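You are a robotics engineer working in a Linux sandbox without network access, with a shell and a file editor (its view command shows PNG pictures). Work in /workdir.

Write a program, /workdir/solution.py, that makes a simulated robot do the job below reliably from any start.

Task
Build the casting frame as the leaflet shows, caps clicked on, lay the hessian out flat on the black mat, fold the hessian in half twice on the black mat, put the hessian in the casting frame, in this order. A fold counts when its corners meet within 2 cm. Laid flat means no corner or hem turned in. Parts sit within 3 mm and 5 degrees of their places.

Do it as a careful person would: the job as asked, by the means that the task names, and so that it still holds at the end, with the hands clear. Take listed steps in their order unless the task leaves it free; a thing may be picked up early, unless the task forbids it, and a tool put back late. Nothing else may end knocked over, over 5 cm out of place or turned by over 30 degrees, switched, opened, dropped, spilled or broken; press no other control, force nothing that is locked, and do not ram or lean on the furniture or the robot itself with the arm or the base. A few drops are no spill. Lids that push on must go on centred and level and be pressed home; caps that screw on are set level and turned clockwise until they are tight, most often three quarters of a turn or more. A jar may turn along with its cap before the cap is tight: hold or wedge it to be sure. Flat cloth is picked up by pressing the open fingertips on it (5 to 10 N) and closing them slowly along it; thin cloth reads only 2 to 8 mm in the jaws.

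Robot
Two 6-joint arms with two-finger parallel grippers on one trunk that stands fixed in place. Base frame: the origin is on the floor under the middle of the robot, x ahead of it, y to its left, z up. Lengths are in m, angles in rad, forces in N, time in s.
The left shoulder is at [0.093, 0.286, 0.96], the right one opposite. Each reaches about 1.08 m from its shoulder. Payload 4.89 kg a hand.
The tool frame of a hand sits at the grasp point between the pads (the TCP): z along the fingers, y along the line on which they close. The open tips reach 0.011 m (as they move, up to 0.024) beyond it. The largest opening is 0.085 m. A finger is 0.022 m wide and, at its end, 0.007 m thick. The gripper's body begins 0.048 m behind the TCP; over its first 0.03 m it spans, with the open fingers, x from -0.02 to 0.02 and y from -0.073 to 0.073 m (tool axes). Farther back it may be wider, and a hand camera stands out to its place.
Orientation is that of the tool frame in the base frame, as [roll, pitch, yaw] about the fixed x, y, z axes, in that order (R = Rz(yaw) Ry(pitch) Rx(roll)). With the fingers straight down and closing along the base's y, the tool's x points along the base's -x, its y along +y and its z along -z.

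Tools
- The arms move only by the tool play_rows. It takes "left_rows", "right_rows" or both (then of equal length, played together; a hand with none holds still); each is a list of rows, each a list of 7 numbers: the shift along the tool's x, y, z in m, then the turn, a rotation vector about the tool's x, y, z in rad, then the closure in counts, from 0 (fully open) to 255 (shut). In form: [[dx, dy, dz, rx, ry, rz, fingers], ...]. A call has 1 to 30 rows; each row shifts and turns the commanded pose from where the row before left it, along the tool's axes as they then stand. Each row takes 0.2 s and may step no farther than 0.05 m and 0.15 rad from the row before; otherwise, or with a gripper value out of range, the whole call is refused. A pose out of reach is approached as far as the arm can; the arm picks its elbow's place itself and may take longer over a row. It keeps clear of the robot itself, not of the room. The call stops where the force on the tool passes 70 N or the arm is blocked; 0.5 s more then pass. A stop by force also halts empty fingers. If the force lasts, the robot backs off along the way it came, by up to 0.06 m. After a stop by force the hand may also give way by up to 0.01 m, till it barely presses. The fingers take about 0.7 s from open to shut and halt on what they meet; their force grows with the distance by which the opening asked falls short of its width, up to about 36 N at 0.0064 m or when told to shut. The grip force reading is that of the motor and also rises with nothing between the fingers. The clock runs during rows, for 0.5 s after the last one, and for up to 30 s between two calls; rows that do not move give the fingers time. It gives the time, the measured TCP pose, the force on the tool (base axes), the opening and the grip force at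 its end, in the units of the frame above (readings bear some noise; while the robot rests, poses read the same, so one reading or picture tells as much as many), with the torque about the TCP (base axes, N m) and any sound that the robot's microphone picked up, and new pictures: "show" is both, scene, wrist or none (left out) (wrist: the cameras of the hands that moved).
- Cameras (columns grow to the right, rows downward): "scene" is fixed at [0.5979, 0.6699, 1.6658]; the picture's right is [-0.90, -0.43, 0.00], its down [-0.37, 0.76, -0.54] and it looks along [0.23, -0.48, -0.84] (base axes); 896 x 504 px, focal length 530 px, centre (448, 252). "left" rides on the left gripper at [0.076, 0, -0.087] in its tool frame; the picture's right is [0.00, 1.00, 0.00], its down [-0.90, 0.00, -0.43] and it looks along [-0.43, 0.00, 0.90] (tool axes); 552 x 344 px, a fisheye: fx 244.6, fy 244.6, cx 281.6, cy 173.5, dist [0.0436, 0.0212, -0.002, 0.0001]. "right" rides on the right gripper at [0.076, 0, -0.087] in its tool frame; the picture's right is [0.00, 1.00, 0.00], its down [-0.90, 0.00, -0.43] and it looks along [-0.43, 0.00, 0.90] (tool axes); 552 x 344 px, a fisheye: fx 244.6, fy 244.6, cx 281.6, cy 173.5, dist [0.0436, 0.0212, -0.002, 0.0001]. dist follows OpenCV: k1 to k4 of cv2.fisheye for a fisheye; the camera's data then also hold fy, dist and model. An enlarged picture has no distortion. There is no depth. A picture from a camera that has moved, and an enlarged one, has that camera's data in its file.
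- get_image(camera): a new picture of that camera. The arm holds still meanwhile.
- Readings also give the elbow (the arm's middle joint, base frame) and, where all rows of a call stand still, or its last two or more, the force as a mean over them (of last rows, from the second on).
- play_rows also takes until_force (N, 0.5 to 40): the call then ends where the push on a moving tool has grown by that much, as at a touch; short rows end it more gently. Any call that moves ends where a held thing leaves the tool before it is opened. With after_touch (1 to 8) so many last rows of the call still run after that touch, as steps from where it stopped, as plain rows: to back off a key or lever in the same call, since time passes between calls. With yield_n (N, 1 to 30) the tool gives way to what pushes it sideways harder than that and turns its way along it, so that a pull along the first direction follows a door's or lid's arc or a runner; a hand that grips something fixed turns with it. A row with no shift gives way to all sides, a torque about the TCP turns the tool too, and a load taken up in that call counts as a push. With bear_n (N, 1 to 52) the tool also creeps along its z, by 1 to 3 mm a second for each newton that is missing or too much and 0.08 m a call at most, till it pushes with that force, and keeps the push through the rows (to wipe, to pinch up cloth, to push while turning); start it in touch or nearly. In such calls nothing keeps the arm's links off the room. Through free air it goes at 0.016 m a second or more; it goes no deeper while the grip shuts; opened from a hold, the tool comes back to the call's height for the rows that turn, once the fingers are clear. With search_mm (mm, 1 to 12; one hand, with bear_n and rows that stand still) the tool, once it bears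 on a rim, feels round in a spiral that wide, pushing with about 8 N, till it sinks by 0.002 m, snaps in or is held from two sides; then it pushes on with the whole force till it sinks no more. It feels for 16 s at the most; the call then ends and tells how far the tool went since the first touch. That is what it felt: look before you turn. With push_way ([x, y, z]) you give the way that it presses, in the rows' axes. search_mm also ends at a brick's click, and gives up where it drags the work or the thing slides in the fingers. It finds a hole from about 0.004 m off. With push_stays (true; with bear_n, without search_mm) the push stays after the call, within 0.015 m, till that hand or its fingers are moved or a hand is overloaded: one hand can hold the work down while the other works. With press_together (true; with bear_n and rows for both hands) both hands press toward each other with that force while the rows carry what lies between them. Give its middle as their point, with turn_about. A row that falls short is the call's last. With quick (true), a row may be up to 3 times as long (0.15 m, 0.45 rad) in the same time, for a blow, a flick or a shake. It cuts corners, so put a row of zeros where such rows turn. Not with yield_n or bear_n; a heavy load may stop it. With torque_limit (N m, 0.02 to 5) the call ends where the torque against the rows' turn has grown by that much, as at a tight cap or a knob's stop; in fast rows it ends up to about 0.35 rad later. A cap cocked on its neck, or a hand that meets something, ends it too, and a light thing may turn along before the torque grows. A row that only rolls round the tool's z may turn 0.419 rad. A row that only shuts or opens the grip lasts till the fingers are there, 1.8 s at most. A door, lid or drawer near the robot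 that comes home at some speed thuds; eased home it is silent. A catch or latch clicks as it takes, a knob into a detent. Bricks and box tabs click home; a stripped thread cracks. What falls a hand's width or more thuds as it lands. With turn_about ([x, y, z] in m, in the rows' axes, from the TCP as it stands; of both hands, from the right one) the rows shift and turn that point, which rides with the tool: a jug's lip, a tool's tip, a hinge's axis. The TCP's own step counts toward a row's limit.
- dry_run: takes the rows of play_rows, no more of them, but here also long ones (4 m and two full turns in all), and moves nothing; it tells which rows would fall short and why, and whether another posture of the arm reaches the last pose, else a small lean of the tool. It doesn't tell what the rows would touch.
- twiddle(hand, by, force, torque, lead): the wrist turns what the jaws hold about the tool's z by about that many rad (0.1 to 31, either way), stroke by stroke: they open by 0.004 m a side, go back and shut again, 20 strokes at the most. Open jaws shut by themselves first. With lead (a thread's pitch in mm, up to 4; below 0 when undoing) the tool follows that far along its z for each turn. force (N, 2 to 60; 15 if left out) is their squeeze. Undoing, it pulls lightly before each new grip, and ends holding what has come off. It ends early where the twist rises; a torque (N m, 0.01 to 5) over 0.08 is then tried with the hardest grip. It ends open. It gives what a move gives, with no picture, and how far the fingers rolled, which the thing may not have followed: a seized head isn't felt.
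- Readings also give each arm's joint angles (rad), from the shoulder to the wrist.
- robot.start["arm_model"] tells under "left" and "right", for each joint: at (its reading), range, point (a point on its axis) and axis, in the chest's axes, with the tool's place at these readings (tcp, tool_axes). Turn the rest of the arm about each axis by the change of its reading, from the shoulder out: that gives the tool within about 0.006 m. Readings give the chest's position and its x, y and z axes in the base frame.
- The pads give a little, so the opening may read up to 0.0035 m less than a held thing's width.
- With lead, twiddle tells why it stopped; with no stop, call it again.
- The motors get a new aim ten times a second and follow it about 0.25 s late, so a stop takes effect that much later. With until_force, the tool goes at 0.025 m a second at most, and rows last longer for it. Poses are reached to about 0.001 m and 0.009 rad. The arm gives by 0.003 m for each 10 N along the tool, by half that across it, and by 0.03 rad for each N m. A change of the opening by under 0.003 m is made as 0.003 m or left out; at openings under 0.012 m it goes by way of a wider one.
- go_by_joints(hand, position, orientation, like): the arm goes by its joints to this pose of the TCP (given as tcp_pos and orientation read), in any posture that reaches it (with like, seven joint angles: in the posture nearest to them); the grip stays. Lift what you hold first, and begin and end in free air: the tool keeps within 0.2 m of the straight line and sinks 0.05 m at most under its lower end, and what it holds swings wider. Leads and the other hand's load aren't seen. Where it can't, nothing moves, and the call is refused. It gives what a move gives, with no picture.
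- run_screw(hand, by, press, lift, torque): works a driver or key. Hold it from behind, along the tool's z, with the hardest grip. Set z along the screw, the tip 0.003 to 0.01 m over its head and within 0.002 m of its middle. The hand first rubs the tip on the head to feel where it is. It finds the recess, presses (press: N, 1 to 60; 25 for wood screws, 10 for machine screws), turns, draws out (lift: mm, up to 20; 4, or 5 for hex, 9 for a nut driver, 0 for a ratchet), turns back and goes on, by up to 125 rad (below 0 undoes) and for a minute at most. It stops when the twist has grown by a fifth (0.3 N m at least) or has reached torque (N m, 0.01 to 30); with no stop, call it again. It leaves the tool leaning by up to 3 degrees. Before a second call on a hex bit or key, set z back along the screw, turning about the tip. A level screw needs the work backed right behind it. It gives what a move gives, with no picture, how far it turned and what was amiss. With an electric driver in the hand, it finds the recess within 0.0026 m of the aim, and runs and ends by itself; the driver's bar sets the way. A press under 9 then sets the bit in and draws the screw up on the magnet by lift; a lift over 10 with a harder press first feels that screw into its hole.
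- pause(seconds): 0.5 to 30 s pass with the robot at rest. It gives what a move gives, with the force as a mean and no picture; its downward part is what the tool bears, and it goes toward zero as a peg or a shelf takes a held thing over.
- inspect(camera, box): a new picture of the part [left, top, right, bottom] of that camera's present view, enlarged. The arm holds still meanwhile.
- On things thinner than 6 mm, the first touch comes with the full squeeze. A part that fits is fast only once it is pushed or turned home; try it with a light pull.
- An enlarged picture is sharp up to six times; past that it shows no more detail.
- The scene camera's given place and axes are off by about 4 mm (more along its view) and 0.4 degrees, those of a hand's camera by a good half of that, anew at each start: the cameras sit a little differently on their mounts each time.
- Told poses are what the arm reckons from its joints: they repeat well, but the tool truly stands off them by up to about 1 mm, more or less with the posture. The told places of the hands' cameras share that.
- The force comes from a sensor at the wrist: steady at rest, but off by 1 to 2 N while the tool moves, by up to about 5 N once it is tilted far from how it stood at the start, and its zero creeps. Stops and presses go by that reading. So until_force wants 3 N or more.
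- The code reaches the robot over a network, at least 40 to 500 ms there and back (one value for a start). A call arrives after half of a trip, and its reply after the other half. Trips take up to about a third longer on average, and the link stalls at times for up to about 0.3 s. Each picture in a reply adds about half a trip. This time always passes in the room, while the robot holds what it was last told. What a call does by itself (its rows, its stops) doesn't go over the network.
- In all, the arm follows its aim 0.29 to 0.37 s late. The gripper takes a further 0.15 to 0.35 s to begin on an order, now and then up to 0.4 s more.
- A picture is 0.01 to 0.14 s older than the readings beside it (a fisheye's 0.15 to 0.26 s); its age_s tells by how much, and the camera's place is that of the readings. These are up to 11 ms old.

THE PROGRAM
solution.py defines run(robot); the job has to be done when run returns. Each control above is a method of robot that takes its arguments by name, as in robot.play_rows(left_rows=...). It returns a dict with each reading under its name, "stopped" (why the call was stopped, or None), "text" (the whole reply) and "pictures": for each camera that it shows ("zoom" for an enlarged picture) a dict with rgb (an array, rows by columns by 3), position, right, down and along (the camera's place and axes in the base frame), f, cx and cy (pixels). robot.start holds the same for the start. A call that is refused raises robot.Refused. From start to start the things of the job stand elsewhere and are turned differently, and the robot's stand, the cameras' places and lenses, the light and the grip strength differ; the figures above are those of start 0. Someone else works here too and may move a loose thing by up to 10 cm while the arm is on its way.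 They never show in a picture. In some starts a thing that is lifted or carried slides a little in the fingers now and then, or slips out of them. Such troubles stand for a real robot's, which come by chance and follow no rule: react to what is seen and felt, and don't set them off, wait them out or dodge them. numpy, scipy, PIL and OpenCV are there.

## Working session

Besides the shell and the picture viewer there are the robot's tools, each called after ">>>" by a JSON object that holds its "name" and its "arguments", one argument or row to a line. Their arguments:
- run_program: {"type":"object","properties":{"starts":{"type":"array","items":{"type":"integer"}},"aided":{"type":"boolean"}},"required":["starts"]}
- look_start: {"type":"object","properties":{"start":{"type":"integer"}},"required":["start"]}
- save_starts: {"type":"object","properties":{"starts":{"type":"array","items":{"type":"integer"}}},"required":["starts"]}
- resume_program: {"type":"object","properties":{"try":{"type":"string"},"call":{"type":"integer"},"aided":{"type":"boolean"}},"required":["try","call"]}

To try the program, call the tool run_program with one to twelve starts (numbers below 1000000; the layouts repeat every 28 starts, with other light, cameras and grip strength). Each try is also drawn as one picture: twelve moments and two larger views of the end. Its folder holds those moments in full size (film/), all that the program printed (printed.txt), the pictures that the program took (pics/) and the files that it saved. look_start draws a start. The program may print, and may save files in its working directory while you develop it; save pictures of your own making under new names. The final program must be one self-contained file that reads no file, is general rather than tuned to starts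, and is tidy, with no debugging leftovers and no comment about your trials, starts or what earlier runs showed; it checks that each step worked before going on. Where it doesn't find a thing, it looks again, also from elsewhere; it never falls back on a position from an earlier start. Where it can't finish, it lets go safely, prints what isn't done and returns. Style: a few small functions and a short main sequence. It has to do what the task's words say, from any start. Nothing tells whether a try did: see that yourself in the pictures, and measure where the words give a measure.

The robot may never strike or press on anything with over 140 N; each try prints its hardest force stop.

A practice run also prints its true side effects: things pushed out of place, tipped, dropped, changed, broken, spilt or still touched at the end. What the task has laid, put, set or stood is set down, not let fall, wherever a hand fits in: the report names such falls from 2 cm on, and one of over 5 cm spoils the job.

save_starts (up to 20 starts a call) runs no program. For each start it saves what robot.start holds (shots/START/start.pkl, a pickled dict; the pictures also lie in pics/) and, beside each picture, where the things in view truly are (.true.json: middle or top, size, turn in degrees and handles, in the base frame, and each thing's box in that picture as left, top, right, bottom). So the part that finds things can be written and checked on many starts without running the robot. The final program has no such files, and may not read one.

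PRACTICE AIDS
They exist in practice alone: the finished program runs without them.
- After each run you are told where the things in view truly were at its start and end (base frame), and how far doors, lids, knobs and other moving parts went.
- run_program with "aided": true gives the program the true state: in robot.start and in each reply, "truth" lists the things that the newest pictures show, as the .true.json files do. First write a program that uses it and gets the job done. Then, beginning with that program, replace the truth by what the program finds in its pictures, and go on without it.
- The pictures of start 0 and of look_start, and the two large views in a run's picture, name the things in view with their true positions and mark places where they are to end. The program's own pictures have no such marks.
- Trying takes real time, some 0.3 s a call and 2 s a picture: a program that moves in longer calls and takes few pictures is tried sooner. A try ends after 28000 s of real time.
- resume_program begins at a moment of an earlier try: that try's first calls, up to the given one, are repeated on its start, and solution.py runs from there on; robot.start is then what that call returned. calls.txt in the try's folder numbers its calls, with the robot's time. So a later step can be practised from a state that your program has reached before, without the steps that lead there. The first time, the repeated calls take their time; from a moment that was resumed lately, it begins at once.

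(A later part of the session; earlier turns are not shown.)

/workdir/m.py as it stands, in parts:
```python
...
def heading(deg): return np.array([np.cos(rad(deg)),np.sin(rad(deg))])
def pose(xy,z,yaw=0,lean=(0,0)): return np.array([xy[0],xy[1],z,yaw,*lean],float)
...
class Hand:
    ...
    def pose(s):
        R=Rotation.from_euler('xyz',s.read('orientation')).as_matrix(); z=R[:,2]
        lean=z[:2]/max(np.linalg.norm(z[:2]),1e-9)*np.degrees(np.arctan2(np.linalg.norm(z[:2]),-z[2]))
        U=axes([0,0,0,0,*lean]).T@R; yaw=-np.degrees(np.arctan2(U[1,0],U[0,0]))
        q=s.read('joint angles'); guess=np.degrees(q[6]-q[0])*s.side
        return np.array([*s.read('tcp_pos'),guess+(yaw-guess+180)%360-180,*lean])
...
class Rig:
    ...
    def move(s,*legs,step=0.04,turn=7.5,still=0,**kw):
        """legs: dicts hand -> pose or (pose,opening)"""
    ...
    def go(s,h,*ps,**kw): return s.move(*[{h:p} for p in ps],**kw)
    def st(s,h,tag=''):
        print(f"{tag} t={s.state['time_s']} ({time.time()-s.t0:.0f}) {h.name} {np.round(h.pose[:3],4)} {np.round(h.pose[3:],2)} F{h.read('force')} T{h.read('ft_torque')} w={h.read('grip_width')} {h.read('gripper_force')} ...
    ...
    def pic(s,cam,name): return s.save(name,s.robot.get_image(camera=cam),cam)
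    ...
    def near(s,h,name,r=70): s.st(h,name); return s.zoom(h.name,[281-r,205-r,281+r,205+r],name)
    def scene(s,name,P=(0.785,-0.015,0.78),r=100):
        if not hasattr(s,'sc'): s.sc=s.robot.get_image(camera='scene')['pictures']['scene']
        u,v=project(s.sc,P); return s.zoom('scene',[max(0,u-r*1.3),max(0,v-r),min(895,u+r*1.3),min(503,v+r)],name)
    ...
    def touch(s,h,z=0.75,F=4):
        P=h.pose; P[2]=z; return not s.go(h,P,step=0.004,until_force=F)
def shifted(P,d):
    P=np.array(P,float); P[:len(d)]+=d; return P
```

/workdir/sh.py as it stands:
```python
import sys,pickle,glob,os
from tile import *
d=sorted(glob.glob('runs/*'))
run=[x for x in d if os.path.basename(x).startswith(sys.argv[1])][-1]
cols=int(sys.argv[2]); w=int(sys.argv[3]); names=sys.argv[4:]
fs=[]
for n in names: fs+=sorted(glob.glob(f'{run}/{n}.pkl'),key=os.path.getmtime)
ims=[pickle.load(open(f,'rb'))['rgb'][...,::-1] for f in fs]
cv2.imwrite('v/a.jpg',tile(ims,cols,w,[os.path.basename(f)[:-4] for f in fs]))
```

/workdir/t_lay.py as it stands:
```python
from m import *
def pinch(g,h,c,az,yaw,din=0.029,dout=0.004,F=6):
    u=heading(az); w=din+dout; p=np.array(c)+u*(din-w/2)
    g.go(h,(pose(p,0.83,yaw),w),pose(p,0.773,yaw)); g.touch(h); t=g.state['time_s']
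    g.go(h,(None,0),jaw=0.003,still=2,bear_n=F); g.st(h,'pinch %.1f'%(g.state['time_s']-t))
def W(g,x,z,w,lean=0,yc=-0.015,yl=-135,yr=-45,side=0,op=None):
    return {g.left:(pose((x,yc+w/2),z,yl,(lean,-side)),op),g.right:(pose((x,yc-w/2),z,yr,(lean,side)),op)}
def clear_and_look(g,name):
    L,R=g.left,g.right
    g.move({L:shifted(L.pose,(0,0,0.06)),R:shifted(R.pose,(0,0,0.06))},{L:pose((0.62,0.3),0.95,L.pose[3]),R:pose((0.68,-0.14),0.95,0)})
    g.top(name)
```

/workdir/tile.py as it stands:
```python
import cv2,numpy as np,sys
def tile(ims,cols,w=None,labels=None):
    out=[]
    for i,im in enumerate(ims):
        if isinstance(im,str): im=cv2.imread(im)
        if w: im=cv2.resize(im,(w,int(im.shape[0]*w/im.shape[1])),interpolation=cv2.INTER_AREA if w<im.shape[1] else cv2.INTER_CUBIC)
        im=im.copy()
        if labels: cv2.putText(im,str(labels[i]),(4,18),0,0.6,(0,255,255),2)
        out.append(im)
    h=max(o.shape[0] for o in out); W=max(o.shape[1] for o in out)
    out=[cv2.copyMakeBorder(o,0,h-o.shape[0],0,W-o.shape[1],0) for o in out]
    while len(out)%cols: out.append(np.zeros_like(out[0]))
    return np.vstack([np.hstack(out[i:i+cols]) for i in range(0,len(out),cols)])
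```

>>> {"name": "resume_program", "arguments": {
  "try": "014_start10",
  "call": 23,
  "aided": true
}}

```text
start 10: the program ran to its end; ended at 82 s after 18 calls; force stops 0; side effects: scrim is still touched; picture: runs/015_start10/film.png
truly, at the start (base frame, m): long fence middle [0.953, 0.342, 0.758], turned -88.0 degrees; short fence middle [0.98, 0.02, 0.758], turned -90.0 degrees; long fence middle [1.017, 0.282, 0.758], turned -96.0 degrees; short fence middle [1.03, 0.02, 0.758], turned -90.0 degrees; pin cap middle [0.634, 0.468, 0.749], turned 38.0 degrees; pin cap middle [0.753, 0.497, 0.749], turned 8.0 degrees; pin cap middle [0.811, 0.475, 0.749], turned 1.0 degrees; pin cap middle [0.893, 0.449, 0.749], turned -10.0 degrees; hessian middle [0.782, -0.016, 0.759], its own corners [[0.764, 0.093, 0.743], [0.796, -0.004, 0.743], [0.867, -0.114, 0.743], [0.679, -0.031, 0.743]], 35% lying open; black mat top [0.785, -0.015, 0.742], turned -90.0 degrees; casting frame top [0.77, 0.305, 0.761], turned -90.0 degrees; red peg middle [0.79, -0.26, 0.748], turned -95.0 degrees; yellow peg middle [0.85, -0.26, 0.748], turned -86.0 degrees
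truly, at the end (base frame, m): long fence middle [0.953, 0.342, 0.758], turned -88.0 degrees; short fence middle [0.98, 0.02, 0.758], turned -90.0 degrees; long fence middle [1.017, 0.282, 0.758], turned -96.0 degrees; short fence middle [1.03, 0.02, 0.758], turned -90.0 degrees; pin cap middle [0.634, 0.468, 0.749], turned 38.0 degrees; pin cap middle [0.753, 0.497, 0.749], turned 8.0 degrees; pin cap middle [0.811, 0.475, 0.749], turned 1.0 degrees; pin cap middle [0.893, 0.449, 0.749], turned -10.0 degrees; hessian middle [0.758, -0.009, 0.746], its own corners [[0.859, 0.132, 0.743], [0.895, -0.122, 0.743], [0.624, -0.129, 0.743], [0.721, 0.081, 0.743]], 83% lying open; black mat top [0.785, -0.015, 0.742], turned -90.0 degrees; casting frame top [0.77, 0.305, 0.761], turned -90.0 degrees; red peg middle [0.79, -0.26, 0.748], turned -95.0 degrees; yellow peg middle [0.85, -0.26, 0.748], turned -86.0 degrees; blue tin middle [1.03, -0.17, 0.757], turned -90.0 degrees; casting frame leaflet middle [1.165, 0.12, 0.873], turned -87.0 degrees
275.3231590341209 214.75776838700443
     a0 [[0.904, 0.115, 0.743], [0.897, -0.138, 0.743], [0.626, -0.138, 0.743], [0.636, 0.102, 0.743]] 0.97 0.751 [0.253 0.271 0.24  0.268]
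 t=72.8 (24) left [0.7108 0.0854 0.7672] [-89.7    0.32   0.12] F[1.0, -1.1, 5.4] T[0.04, 0.04, 0.0] w=0.0024 37.4
288.0427282561517 231.0642776472577
     a1 [[0.883, 0.125, 0.743], [0.897, -0.131, 0.743], [0.625, -0.137, 0.743], [0.647, 0.105, 0.743]] 0.93 0.76 [0.256 0.272 0.243 0.237]
275.2071440722054 268.3544445739438
     a2 [[0.858, 0.131, 0.743], [0.895, -0.122, 0.743], [0.624, -0.13, 0.743], [0.713, 0.095, 0.749]] 0.82 0.827 [0.256 0.271 0.242 0.15 ]
288.03538597410966 231.07977307942983
     a3 [[0.859, 0.132, 0.743], [0.895, -0.122, 0.743], [0.624, -0.129, 0.743], [0.721, 0.081, 0.743]] 0.83 0.77 [0.257 0.271 0.231 0.147]
```

```bash
cd /workdir; python3 sh.py 015 4 450 'a?'
```

```text
(no output)
```

View /workdir/v/a.jpg

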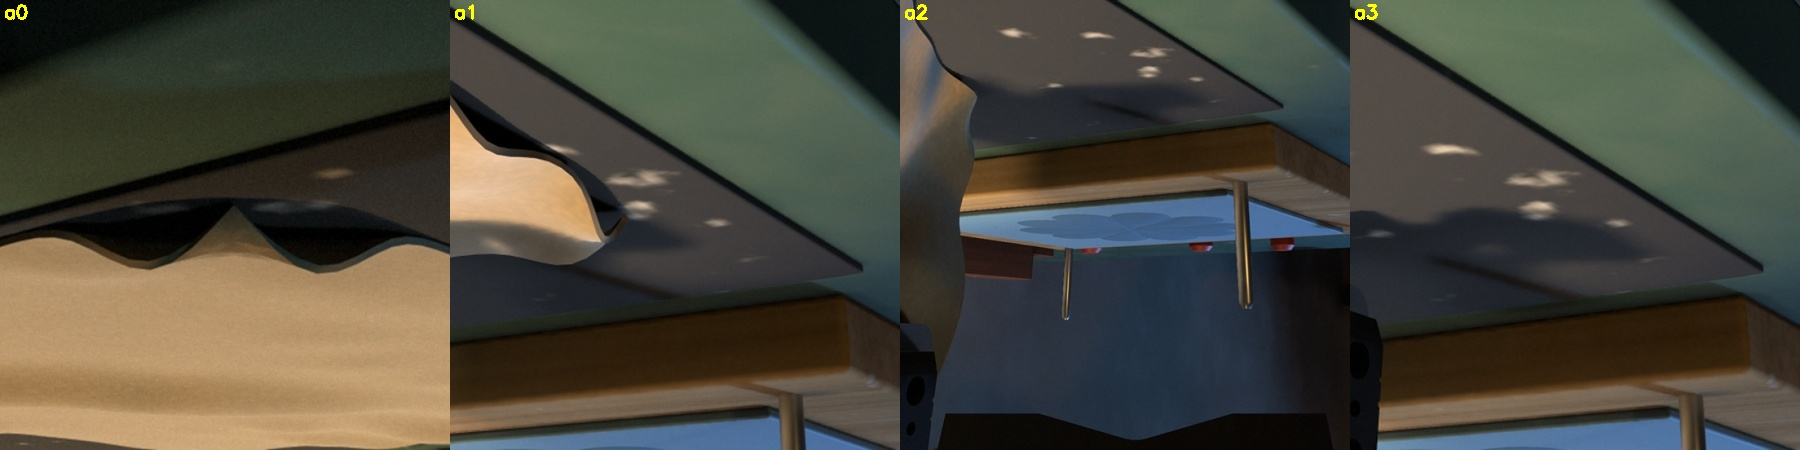

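```bash
cd /workdir; cat > solution.py <<'E'
import sys,os,time; sys.path.insert(0,'/workdir')
from t_lay import *
def run(robot):
    g=Rig(robot); L,R=g.left,g.right
    V=lambda x,z,w,lean=0,**k: W(g,x,z,w,lean,yl=-45,yr=-135,**k)
    g.move({L:pose((0.68,0.02),0.92,-80),R:pose((0.79,-0.15),0.92,20)},V(0.64,1.07,0.20),step=0.025)
    g.move(V(0.64,1.07,0.26),step=0.003,until_force=3); g.st(L);g.st(R); w=L.pose[1]-R.pose[1]-0.004; print(w); g.pic('right','a0')
    g.move(V(0.61,1.04,w),step=0.01,still=4); g.pic('right','a1')
    g.move(V(0.61,1.02,w),V(0.68,0.985,w),V(0.76,0.90,w),V(0.83,0.83,w),V(0.885,0.80,w),step=0.014)
    g.pic('right','a2')
    g.move(V(0.89,0.785,w)); 
    g.move(V(0.89,0.785,w,op=0.05),still=3); g.near(L,'a3');g.near(R,'a4')
    clear_and_look(g,'a5')
E
```

```text
(no output)
```

>>> {"name": "resume_program", "arguments": {
  "try": "013_start10",
  "call": 8,
  "aided": true
}}

```text
start 10: the program ran to its end; ended at 51 s after 14 calls; force stops 0; side effects: none; picture: runs/016_start10/film.png
truly, at the start (base frame, m): long fence middle [0.953, 0.342, 0.758], turned -88.0 degrees; short fence middle [0.98, 0.02, 0.758], turned -90.0 degrees; long fence middle [1.017, 0.282, 0.758], turned -96.0 degrees; short fence middle [1.03, 0.02, 0.758], turned -90.0 degrees; pin cap middle [0.634, 0.468, 0.749], turned 38.0 degrees; pin cap middle [0.753, 0.497, 0.749], turned 8.0 degrees; pin cap middle [0.811, 0.475, 0.749], turned 1.0 degrees; pin cap middle [0.893, 0.449, 0.749], turned -10.0 degrees; hessian middle [0.782, -0.016, 0.759], its own corners [[0.764, 0.093, 0.743], [0.796, -0.004, 0.743], [0.867, -0.114, 0.743], [0.679, -0.031, 0.743]], 35% lying open; black mat top [0.785, -0.015, 0.742], turned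 -90.0 degrees; casting frame top [0.77, 0.305, 0.761], turned -90.0 degrees; red peg middle [0.79, -0.26, 0.748], turned -95.0 degrees; yellow peg middle [0.85, -0.26, 0.748], turned -86.0 degrees
truly, at the end (base frame, m): long fence middle [0.953, 0.342, 0.758], turned -88.0 degrees; short fence middle [0.98, 0.02, 0.758], turned -90.0 degrees; long fence middle [1.017, 0.282, 0.758], turned -96.0 degrees; short fence middle [1.03, 0.02, 0.758], turned -90.0 degrees; pin cap middle [0.634, 0.468, 0.749], turned 38.0 degrees; pin cap middle [0.753, 0.497, 0.749], turned 8.0 degrees; pin cap middle [0.811, 0.475, 0.749], turned 1.0 degrees; pin cap middle [0.893, 0.449, 0.749], turned -10.0 degrees; hessian middle [0.781, -0.014, 0.743], its own corners [[0.64, 0.114, 0.743], [0.648, -0.133, 0.744], [0.921, -0.138, 0.743], [0.905, 0.099, 0.752]], 99% lying open; black mat top [0.785, -0.015, 0.742], turned -90.0 degrees; casting frame top [0.77, 0.305, 0.761], turned -90.0 degrees; red peg middle [0.79, -0.26, 0.748], turned -95.0 degrees; yellow peg middle [0.85, -0.26, 0.748], turned -86.0 degrees; blue tin middle [1.03, -0.17, 0.757], turned -90.0 degrees
 t=30.6 (23) left [0.6401 0.1002 1.0688] [-44.78  -0.47  -0.15] F[0.1, -2.2, -0.4] T[-0.02, 0.02, 0.0] w=0.002 37.1
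 t=30.6 (23) right [ 0.6399 -0.1295  1.0699] [-135.08    0.23    0.1 ] F[0.2, 2.3, -0.6] T[0.03, 0.04, 0.07] w=0.0016 37.7
0.2257
     a0 [[0.613, 0.13, 0.805], [0.641, -0.107, 0.79], [0.638, -0.133, 1.057], [0.643, 0.096, 1.045]] 0.14 1.058 [0.239 0.268 0.229 0.244]
     a1 [[0.578, 0.129, 0.774], [0.612, -0.11, 0.758], [0.608, -0.131, 1.027], [0.614, 0.092, 1.015]] 0.14 1.027 [0.242 0.27  0.223 0.246]
     a2 [[0.638, 0.115, 0.743], [0.646, -0.132, 0.745], [0.883, -0.13, 0.788], [0.889, 0.094, 0.777]] 0.96 0.788 [0.247 0.241 0.224 0.254]
a3 t=44.1 (55) left [0.8901 0.0975 0.7853] [-45.07   0.1   -0.06] F[0.3, -0.6, -0.8] T[0.09, 0.04, 0.01] w=0.05 0.1
     a3 [[0.64, 0.114, 0.743], [0.648, -0.133, 0.744], [0.921, -0.138, 0.743], [0.905, 0.099, 0.752]] 0.99 0.752 [0.247 0.273 0.238 0.266]
a4 t=44.1 (56) right [ 0.89   -0.128   0.7847] [-134.91   -0.31    0.15] F[-0.1, 0.2, -0.4] T[-0.02, -0.01, 0.0] w=0.0496 0.0
     a4 [[0.64, 0.114, 0.743], [0.648, -0.133, 0.744], [0.921, -0.138, 0.743], [0.905, 0.099, 0.752]] 0.99 0.752 [0.247 0.273 0.238 0.266]
     a5 [[0.64, 0.114, 0.743], [0.648, -0.133, 0.744], [0.921, -0.138, 0.743], [0.905, 0.099, 0.752]] 0.99 0.752 [0.247 0.273 0.238 0.266]
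```

```bash
cd /workdir; python3 sh.py 016 3 450 'a?';  cat runs/016*/calls.txt | tr '\n' ';'
```

```text
1 3.3 s play_rows;2 4.8 s play_rows;3 8.7 s play_rows;4 9.7 s play_rows;5 13.3 s play_rows;6 15.9 s play_rows;7 17.4 s play_rows;8 21.7 s play_rows;9 28.4 s play_rows;10 30.6 s play_rows;11 30.7 s get_image;12 34.3 s play_rows;13 34.4 s get_image;14 41.4 s play_rows;15 41.5 s get_image;16 42.5 s play_rows;17 44.1 s play_rows;18 44.2 s inspect;19 44.4 s inspect;20 49.2 s play_rows;21 50.7 s play_rows;22 50.8 s inspect;
```

View /workdir/v/a.jpg

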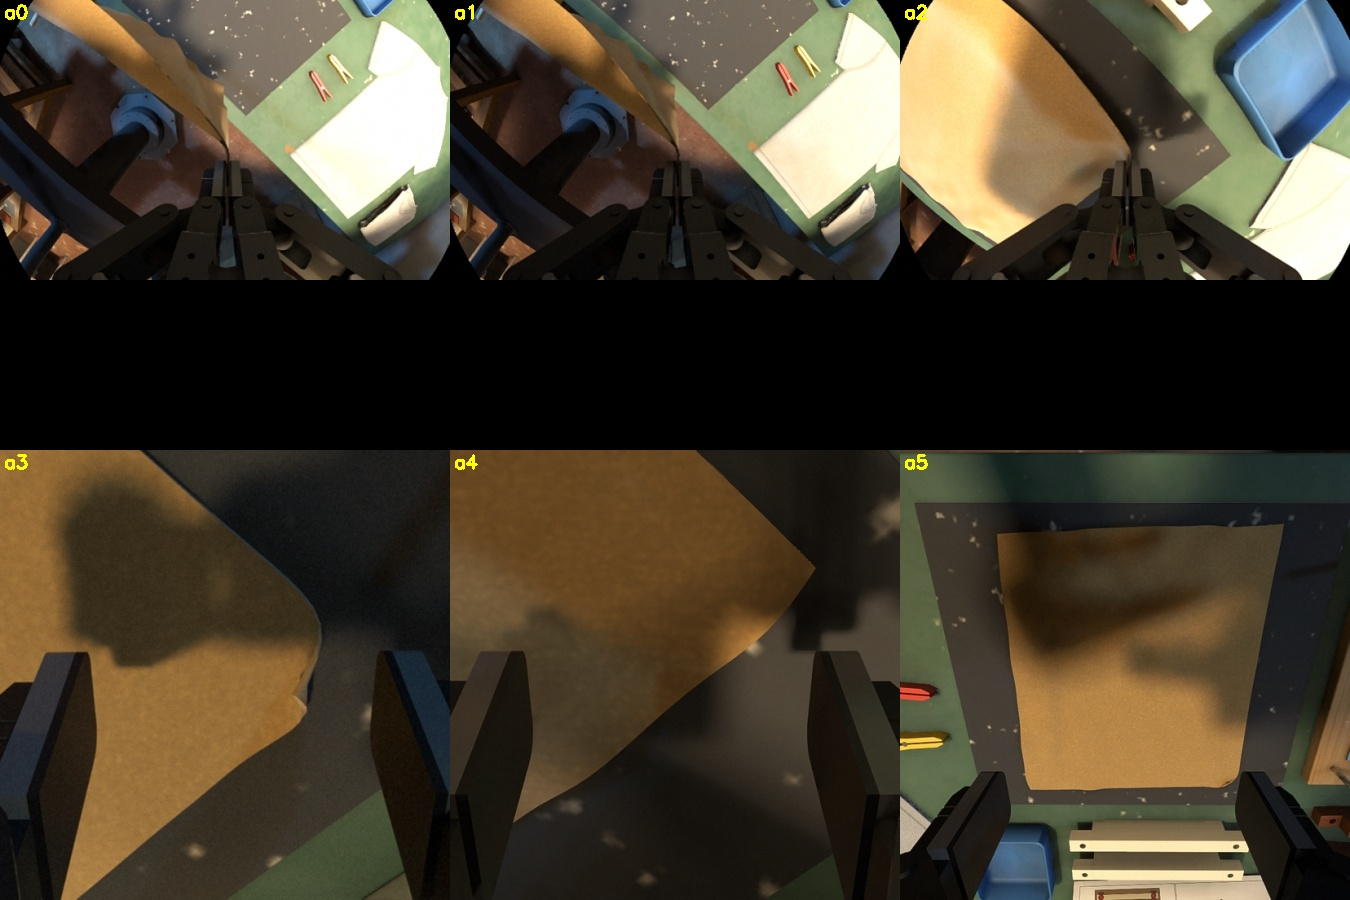

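```bash
cd /workdir; cat > solution.py <<'E'
import sys,os,time; sys.path.insert(0,'/workdir')
from t_lay import *
def run(robot):
    g=Rig(robot); L,R=g.left,g.right
    g.go(R,pose((0.7,-0.25),0.95,0))
    u=heading(-135); c=np.array([0.905,0.099]); w=0.03
    # outer finger starts 8 mm inside the standing tip
    p=c+u*(0.008+0.007+w/2)
    g.go(L,(pose(p,0.85,-45),w),pose(p,0.78,-45),pose(p,0.7705,-45)); g.near(L,'a0')
    g.go(L,pose(p-u*0.021,0.7700,-45),step=0.004); g.near(L,'a1')
    g.touch(L); g.go(L,(None,w),still=5,bear_n=12); g.near(L,'a2')
    g.go(L,shifted(L.pose,(0,0,0.025)),still=3); g.near(L,'a3')
    g.state=robot.pause(seconds=5); g.near(L,'a4')
E
```

```text
(no output)
```

>>> {"name": "resume_program", "arguments": {
  "try": "016_start10",
  "call": 21,
  "aided": true
}}

```text
start 10: the program ran to its end; ended at 69 s after 12 calls; force stops 0; side effects: none; picture: runs/017_start10/film.png
truly, at the start (base frame, m): long fence middle [0.953, 0.342, 0.758], turned -88.0 degrees; short fence middle [0.98, 0.02, 0.758], turned -90.0 degrees; long fence middle [1.017, 0.282, 0.758], turned -96.0 degrees; short fence middle [1.03, 0.02, 0.758], turned -90.0 degrees; pin cap middle [0.634, 0.468, 0.749], turned 38.0 degrees; pin cap middle [0.753, 0.497, 0.749], turned 8.0 degrees; pin cap middle [0.811, 0.475, 0.749], turned 1.0 degrees; pin cap middle [0.893, 0.449, 0.749], turned -10.0 degrees; hessian middle [0.782, -0.016, 0.759], its own corners [[0.764, 0.093, 0.743], [0.796, -0.004, 0.743], [0.867, -0.114, 0.743], [0.679, -0.031, 0.743]], 35% lying open; black mat top [0.785, -0.015, 0.742], turned -90.0 degrees; casting frame top [0.77, 0.305, 0.761], turned -90.0 degrees; red peg middle [0.79, -0.26, 0.748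], turned -95.0 degrees; yellow peg middle [0.85, -0.26, 0.748], turned -86.0 degrees
truly, at the end (base frame, m): long fence middle [0.953, 0.342, 0.758], turned -88.0 degrees; short fence middle [0.98, 0.02, 0.758], turned -90.0 degrees; long fence middle [1.017, 0.282, 0.758], turned -96.0 degrees; short fence middle [1.03, 0.02, 0.758], turned -90.0 degrees; pin cap middle [0.634, 0.468, 0.749], turned 38.0 degrees; pin cap middle [0.753, 0.497, 0.749], turned 8.0 degrees; pin cap middle [0.811, 0.475, 0.749], turned 1.0 degrees; pin cap middle [0.893, 0.449, 0.749], turned -10.0 degrees; hessian middle [0.781, -0.014, 0.743], its own corners [[0.64, 0.114, 0.743], [0.648, -0.133, 0.744], [0.921, -0.138, 0.743], [0.913, 0.105, 0.751]], 99% lying open; black mat top [0.785, -0.015, 0.742], turned -90.0 degrees; casting frame top [0.77, 0.305, 0.761], turned -90.0 degrees; red peg middle [0.79, -0.26, 0.748], turned -95.0 degrees; yellow peg middle [0.85, -0.26, 0.748], turned -86.0 degrees; casting frame leaflet middle [1.165, 0.12, 0.873], turned -87.0 degrees; blue tin middle [1.03, -0.17, 0.757], turned -90.0 degrees; grey t-shirt middle [0.894, -0.53, 0.742], its own corners (two of the hem, then the upper outer ends) [[0.634, -0.712, 0.742], [0.634, -0.348, 0.743], [1.021, -0.255, 0.743], [1.021, -0.805, 0.743]], the middle of its top edge [1.118, -0.53, 0.742], 100% lying open
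a0 t=55.8 (4) left [0.8844 0.0779 0.7706] [-45.13   0.19  -0.06] F[0.1, -0.4, 0.0] T[0.07, 0.02, 0.02] w=0.0288 0.1
     a0 [[0.64, 0.114, 0.743], [0.648, -0.133, 0.744], [0.921, -0.138, 0.743], [0.905, 0.099, 0.752]] 0.99 0.752 [0.247 0.273 0.238 0.266]
a1 t=58.0 (8) left [0.8979 0.0926 0.7699] [-44.61  -0.22   0.18] F[-0.2, -0.6, -0.9] T[0.09, -0.02, 0.03] w=0.0288 0.0
     a1 [[0.64, 0.114, 0.743], [0.648, -0.133, 0.744], [0.921, -0.138, 0.743], [0.916, 0.107, 0.747]] 0.99 0.75 [0.247 0.273 0.245 0.276]
a2 t=61.4 (14) left [0.8979 0.0927 0.766 ] [-44.61  -0.1    0.06] F[-3.7, 1.6, 12.3] T[-0.04, 0.06, -0.01] w=0.0292 1.0
     a2 [[0.64, 0.114, 0.743], [0.648, -0.133, 0.744], [0.921, -0.138, 0.743], [0.917, 0.108, 0.742]] 0.99 0.75 [0.247 0.273 0.246 0.277]
a3 t=63.1 (17) left [0.8983 0.0926 0.7848] [-44.61  -0.22   0.18] F[0.3, -0.3, -0.3] T[0.07, 0.07, 0.0] w=0.0288 0.0
     a3 [[0.64, 0.114, 0.743], [0.648, -0.133, 0.744], [0.921, -0.138, 0.743], [0.913, 0.105, 0.751]] 0.99 0.751 [0.247 0.273 0.243 0.273]
a4 t=68.8 (20) left [0.8983 0.0926 0.7848] [-44.61  -0.22   0.18] F[0.2, -0.3, -0.3] T[0.08, 0.06, 0.0] w=0.0288 0.1
     a4 [[0.64, 0.114, 0.743], [0.648, -0.133, 0.744], [0.921, -0.138, 0.743], [0.913, 0.105, 0.751]] 0.99 0.751 [0.247 0.273 0.243 0.273]
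```

```bash
cd /workdir; python3 sh.py 017 5 380 'a?'
```

```text
(no output)
```

View /workdir/v/a.jpg

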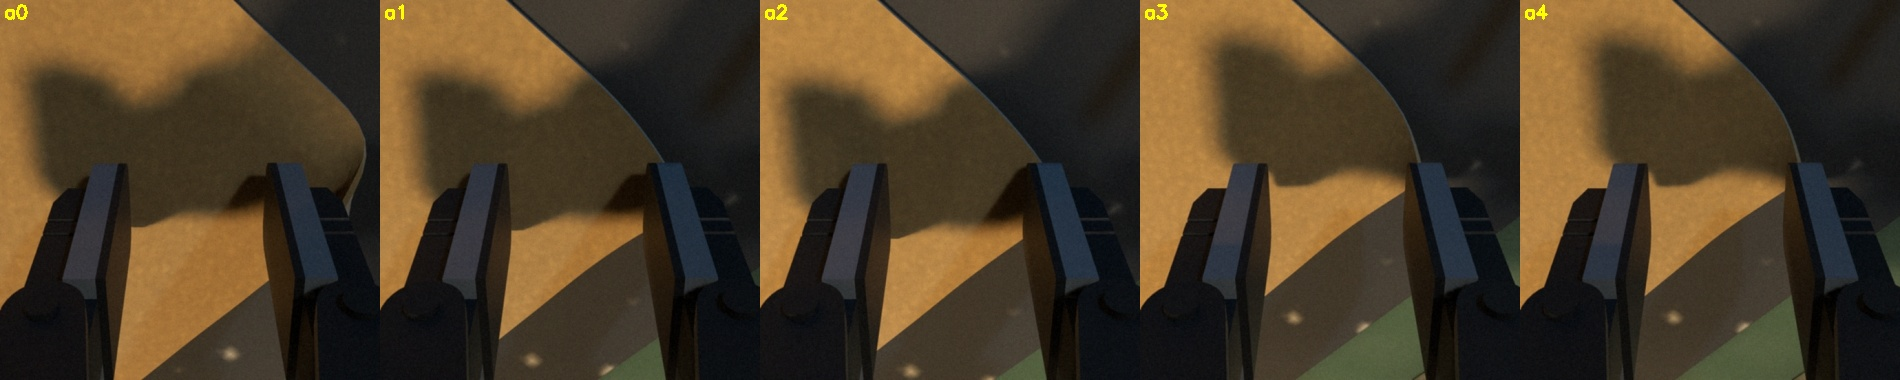

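```bash
cd /workdir; cat >> t_lay.py <<'E'
def corners(g): return np.array(hes(g.robot.get_image(camera='right'))['own_corners'])
E
cat > solution.py <<'E'
import sys,os,time; sys.path.insert(0,'/workdir')
from t_lay import *
def run(robot):
    g=Rig(robot); L,R=g.left,g.right
    g.go(L,shifted(L.pose,(0,0,0.04)))
    pinch(g,L,(0.916,0.108),-135,-45); g.go(L,shifted(L.pose,(0,0,0.006)))
    g.go(R,pose((0.85,-0.17),0.88,-135))
    pinch(g,R,(0.921,-0.138),135,-135); g.pic('right','a0')
    a={L:L.pose,R:R.pose}; b={L:pose((0.667,0.101),0.78,-135),R:pose((0.675,-0.121),0.78,-45)}
    legs=[]
    for s in np.linspace(0,1,11)[1:]:
        k=(1-np.cos(np.pi*s))/2; k=0.5*k+0.5*s
        legs.append({h:shifted(a[h]+(b[h]-a[h])*k,(0,-0.003*h.side*np.sin(np.pi*s),0.095*np.sin(np.pi*s))) for h in a})
    g.move(*legs[:5],step=0.015); g.scene('a1'); g.move(*legs[5:],step=0.015); g.scene('a2'); g.st(L); g.st(R)
    g.move({L:(None,0.05),R:(None,0.05)},still=3); g.near(L,'a3');g.near(R,'a4')
    clear_and_look(g,'a5')
E
```

```text
(no output)
```

>>> {"name": "resume_program", "arguments": {
  "try": "017_start10",
  "call": 32,
  "aided": true
}}

```text
start 10: the program ran to its end; ended at 105 s after 21 calls; force stops 0; side effects: none; picture: runs/018_start10/film.png
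truly, at the start (base frame, m): long fence middle [0.953, 0.342, 0.758], turned -88.0 degrees; short fence middle [0.98, 0.02, 0.758], turned -90.0 degrees; long fence middle [1.017, 0.282, 0.758], turned -96.0 degrees; short fence middle [1.03, 0.02, 0.758], turned -90.0 degrees; pin cap middle [0.634, 0.468, 0.749], turned 38.0 degrees; pin cap middle [0.753, 0.497, 0.749], turned 8.0 degrees; pin cap middle [0.811, 0.475, 0.749], turned 1.0 degrees; pin cap middle [0.893, 0.449, 0.749], turned -10.0 degrees; hessian middle [0.782, -0.016, 0.759], its own corners [[0.764, 0.093, 0.743], [0.796, -0.004, 0.743], [0.867, -0.114, 0.743], [0.679, -0.031, 0.743]], 35% lying open; black mat top [0.785, -0.015, 0.742], turned -90.0 degrees; casting frame top [0.77, 0.305, 0.761], turned -90.0 degrees; red peg middle [0.79, -0.26, 0.748], turned -95.0 degrees; yellow peg middle [0.85, -0.26, 0.748], turned -86.0 degrees
truly, at the end (base frame, m): long fence middle [0.953, 0.342, 0.758], turned -88.0 degrees; short fence middle [0.98, 0.02, 0.758], turned -90.0 degrees; long fence middle [1.017, 0.282, 0.758], turned -96.0 degrees; short fence middle [1.03, 0.02, 0.758], turned -90.0 degrees; pin cap middle [0.634, 0.468, 0.749], turned 38.0 degrees; pin cap middle [0.753, 0.497, 0.749], turned 8.0 degrees; pin cap middle [0.811, 0.475, 0.749], turned 1.0 degrees; pin cap middle [0.893, 0.449, 0.749], turned -10.0 degrees; hessian middle [0.729, 0.01, 0.75], its own corners [[0.649, 0.122, 0.743], [0.656, -0.13, 0.744], [0.822, -0.05, 0.747], [0.649, 0.103, 0.743]], 53% lying open; black mat top [0.785, -0.015, 0.742], turned -90.0 degrees; casting frame top [0.77, 0.305, 0.761], turned -90.0 degrees; red peg middle [0.79, -0.26, 0.748], turned -95.0 degrees; yellow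 peg middle [0.85, -0.26, 0.748], turned -86.0 degrees; blue tin middle [1.03, -0.17, 0.757], turned -90.0 degrees
   STOP stopped in row 10 (left hand): the held thing left the tool; the commanded pose is now the measured one
pinch 3.8 t=76.6 (9) left [0.9074 0.0982 0.767 ] [-45.13   0.02  -0.39] F[0.5, -0.1, 1.2] T[0.0, 0.03, 0.03] w=0.004 0.4
pinch 3.9 t=89.3 (32) right [ 0.9123 -0.1281  0.767 ] [-135.31    0.43    0.14] F[-1.1, 2.9, 4.9] T[0.01, 0.13, 0.02] w=0.0 30.6
     a0 [[0.65, 0.122, 0.743], [0.654, -0.129, 0.744], [0.916, -0.123, 0.743], [0.903, 0.101, 0.762]] 1.0 0.762 [0.251 0.262 0.225 0.255]
     a1 [[0.649, 0.122, 0.743], [0.656, -0.13, 0.744], [0.907, -0.051, 0.743], [0.786, 0.101, 0.86]] 0.72 0.86 [0.252 0.263 0.227 0.181]
     a2 [[0.649, 0.122, 0.743], [0.656, -0.13, 0.744], [0.822, -0.05, 0.747], [0.671, 0.104, 0.77]] 0.53 0.779 [0.252 0.184 0.217 0.039]
 t=97.6 (55) left [0.6677 0.1012 0.7807] [-135.02    0.1     0.06] F[0.5, -0.6, -0.1] T[0.11, 0.1, 0.07] w=0.002 36.9
 t=97.6 (55) right [ 0.6749 -0.1211  0.7806] [-45.01  -0.06   0.19] F[0.3, 0.9, -0.2] T[-0.11, 0.02, 0.01] w=0.0 29.8
a3 t=100.2 (62) left [0.6677 0.1013 0.7808] [-134.91    0.02    0.15] F[0.2, -0.3, 0.1] T[0.07, 0.07, 0.02] w=0.0496 0.0
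     a3 [[0.649, 0.122, 0.743], [0.656, -0.13, 0.744], [0.822, -0.05, 0.747], [0.656, 0.089, 0.749]] 0.53 0.78 [0.252 0.184 0.217 0.034]
a4 t=100.2 (63) right [ 0.675  -0.1212  0.7807] [-45.01  -0.06   0.19] F[0.3, 0.9, -0.3] T[-0.11, 0.03, 0.01] w=0.0496 0.1
     a4 [[0.649, 0.122, 0.743], [0.656, -0.13, 0.744], [0.822, -0.05, 0.747], [0.656, 0.089, 0.749]] 0.53 0.78 [0.252 0.184 0.217 0.034]
     a5 [[0.649, 0.122, 0.743], [0.656, -0.13, 0.744], [0.822, -0.05, 0.747], [0.649, 0.103, 0.743]] 0.53 0.778 [0.252 0.184 0.231 0.019]
```

```bash
cd /workdir; python3 sh.py 018 3 450 'a?'; tail -4 runs/018*/calls.txt
```

```text
50 100.6 s inspect
51 103.2 s play_rows
52 104.8 s play_rows
53 104.9 s inspect
```

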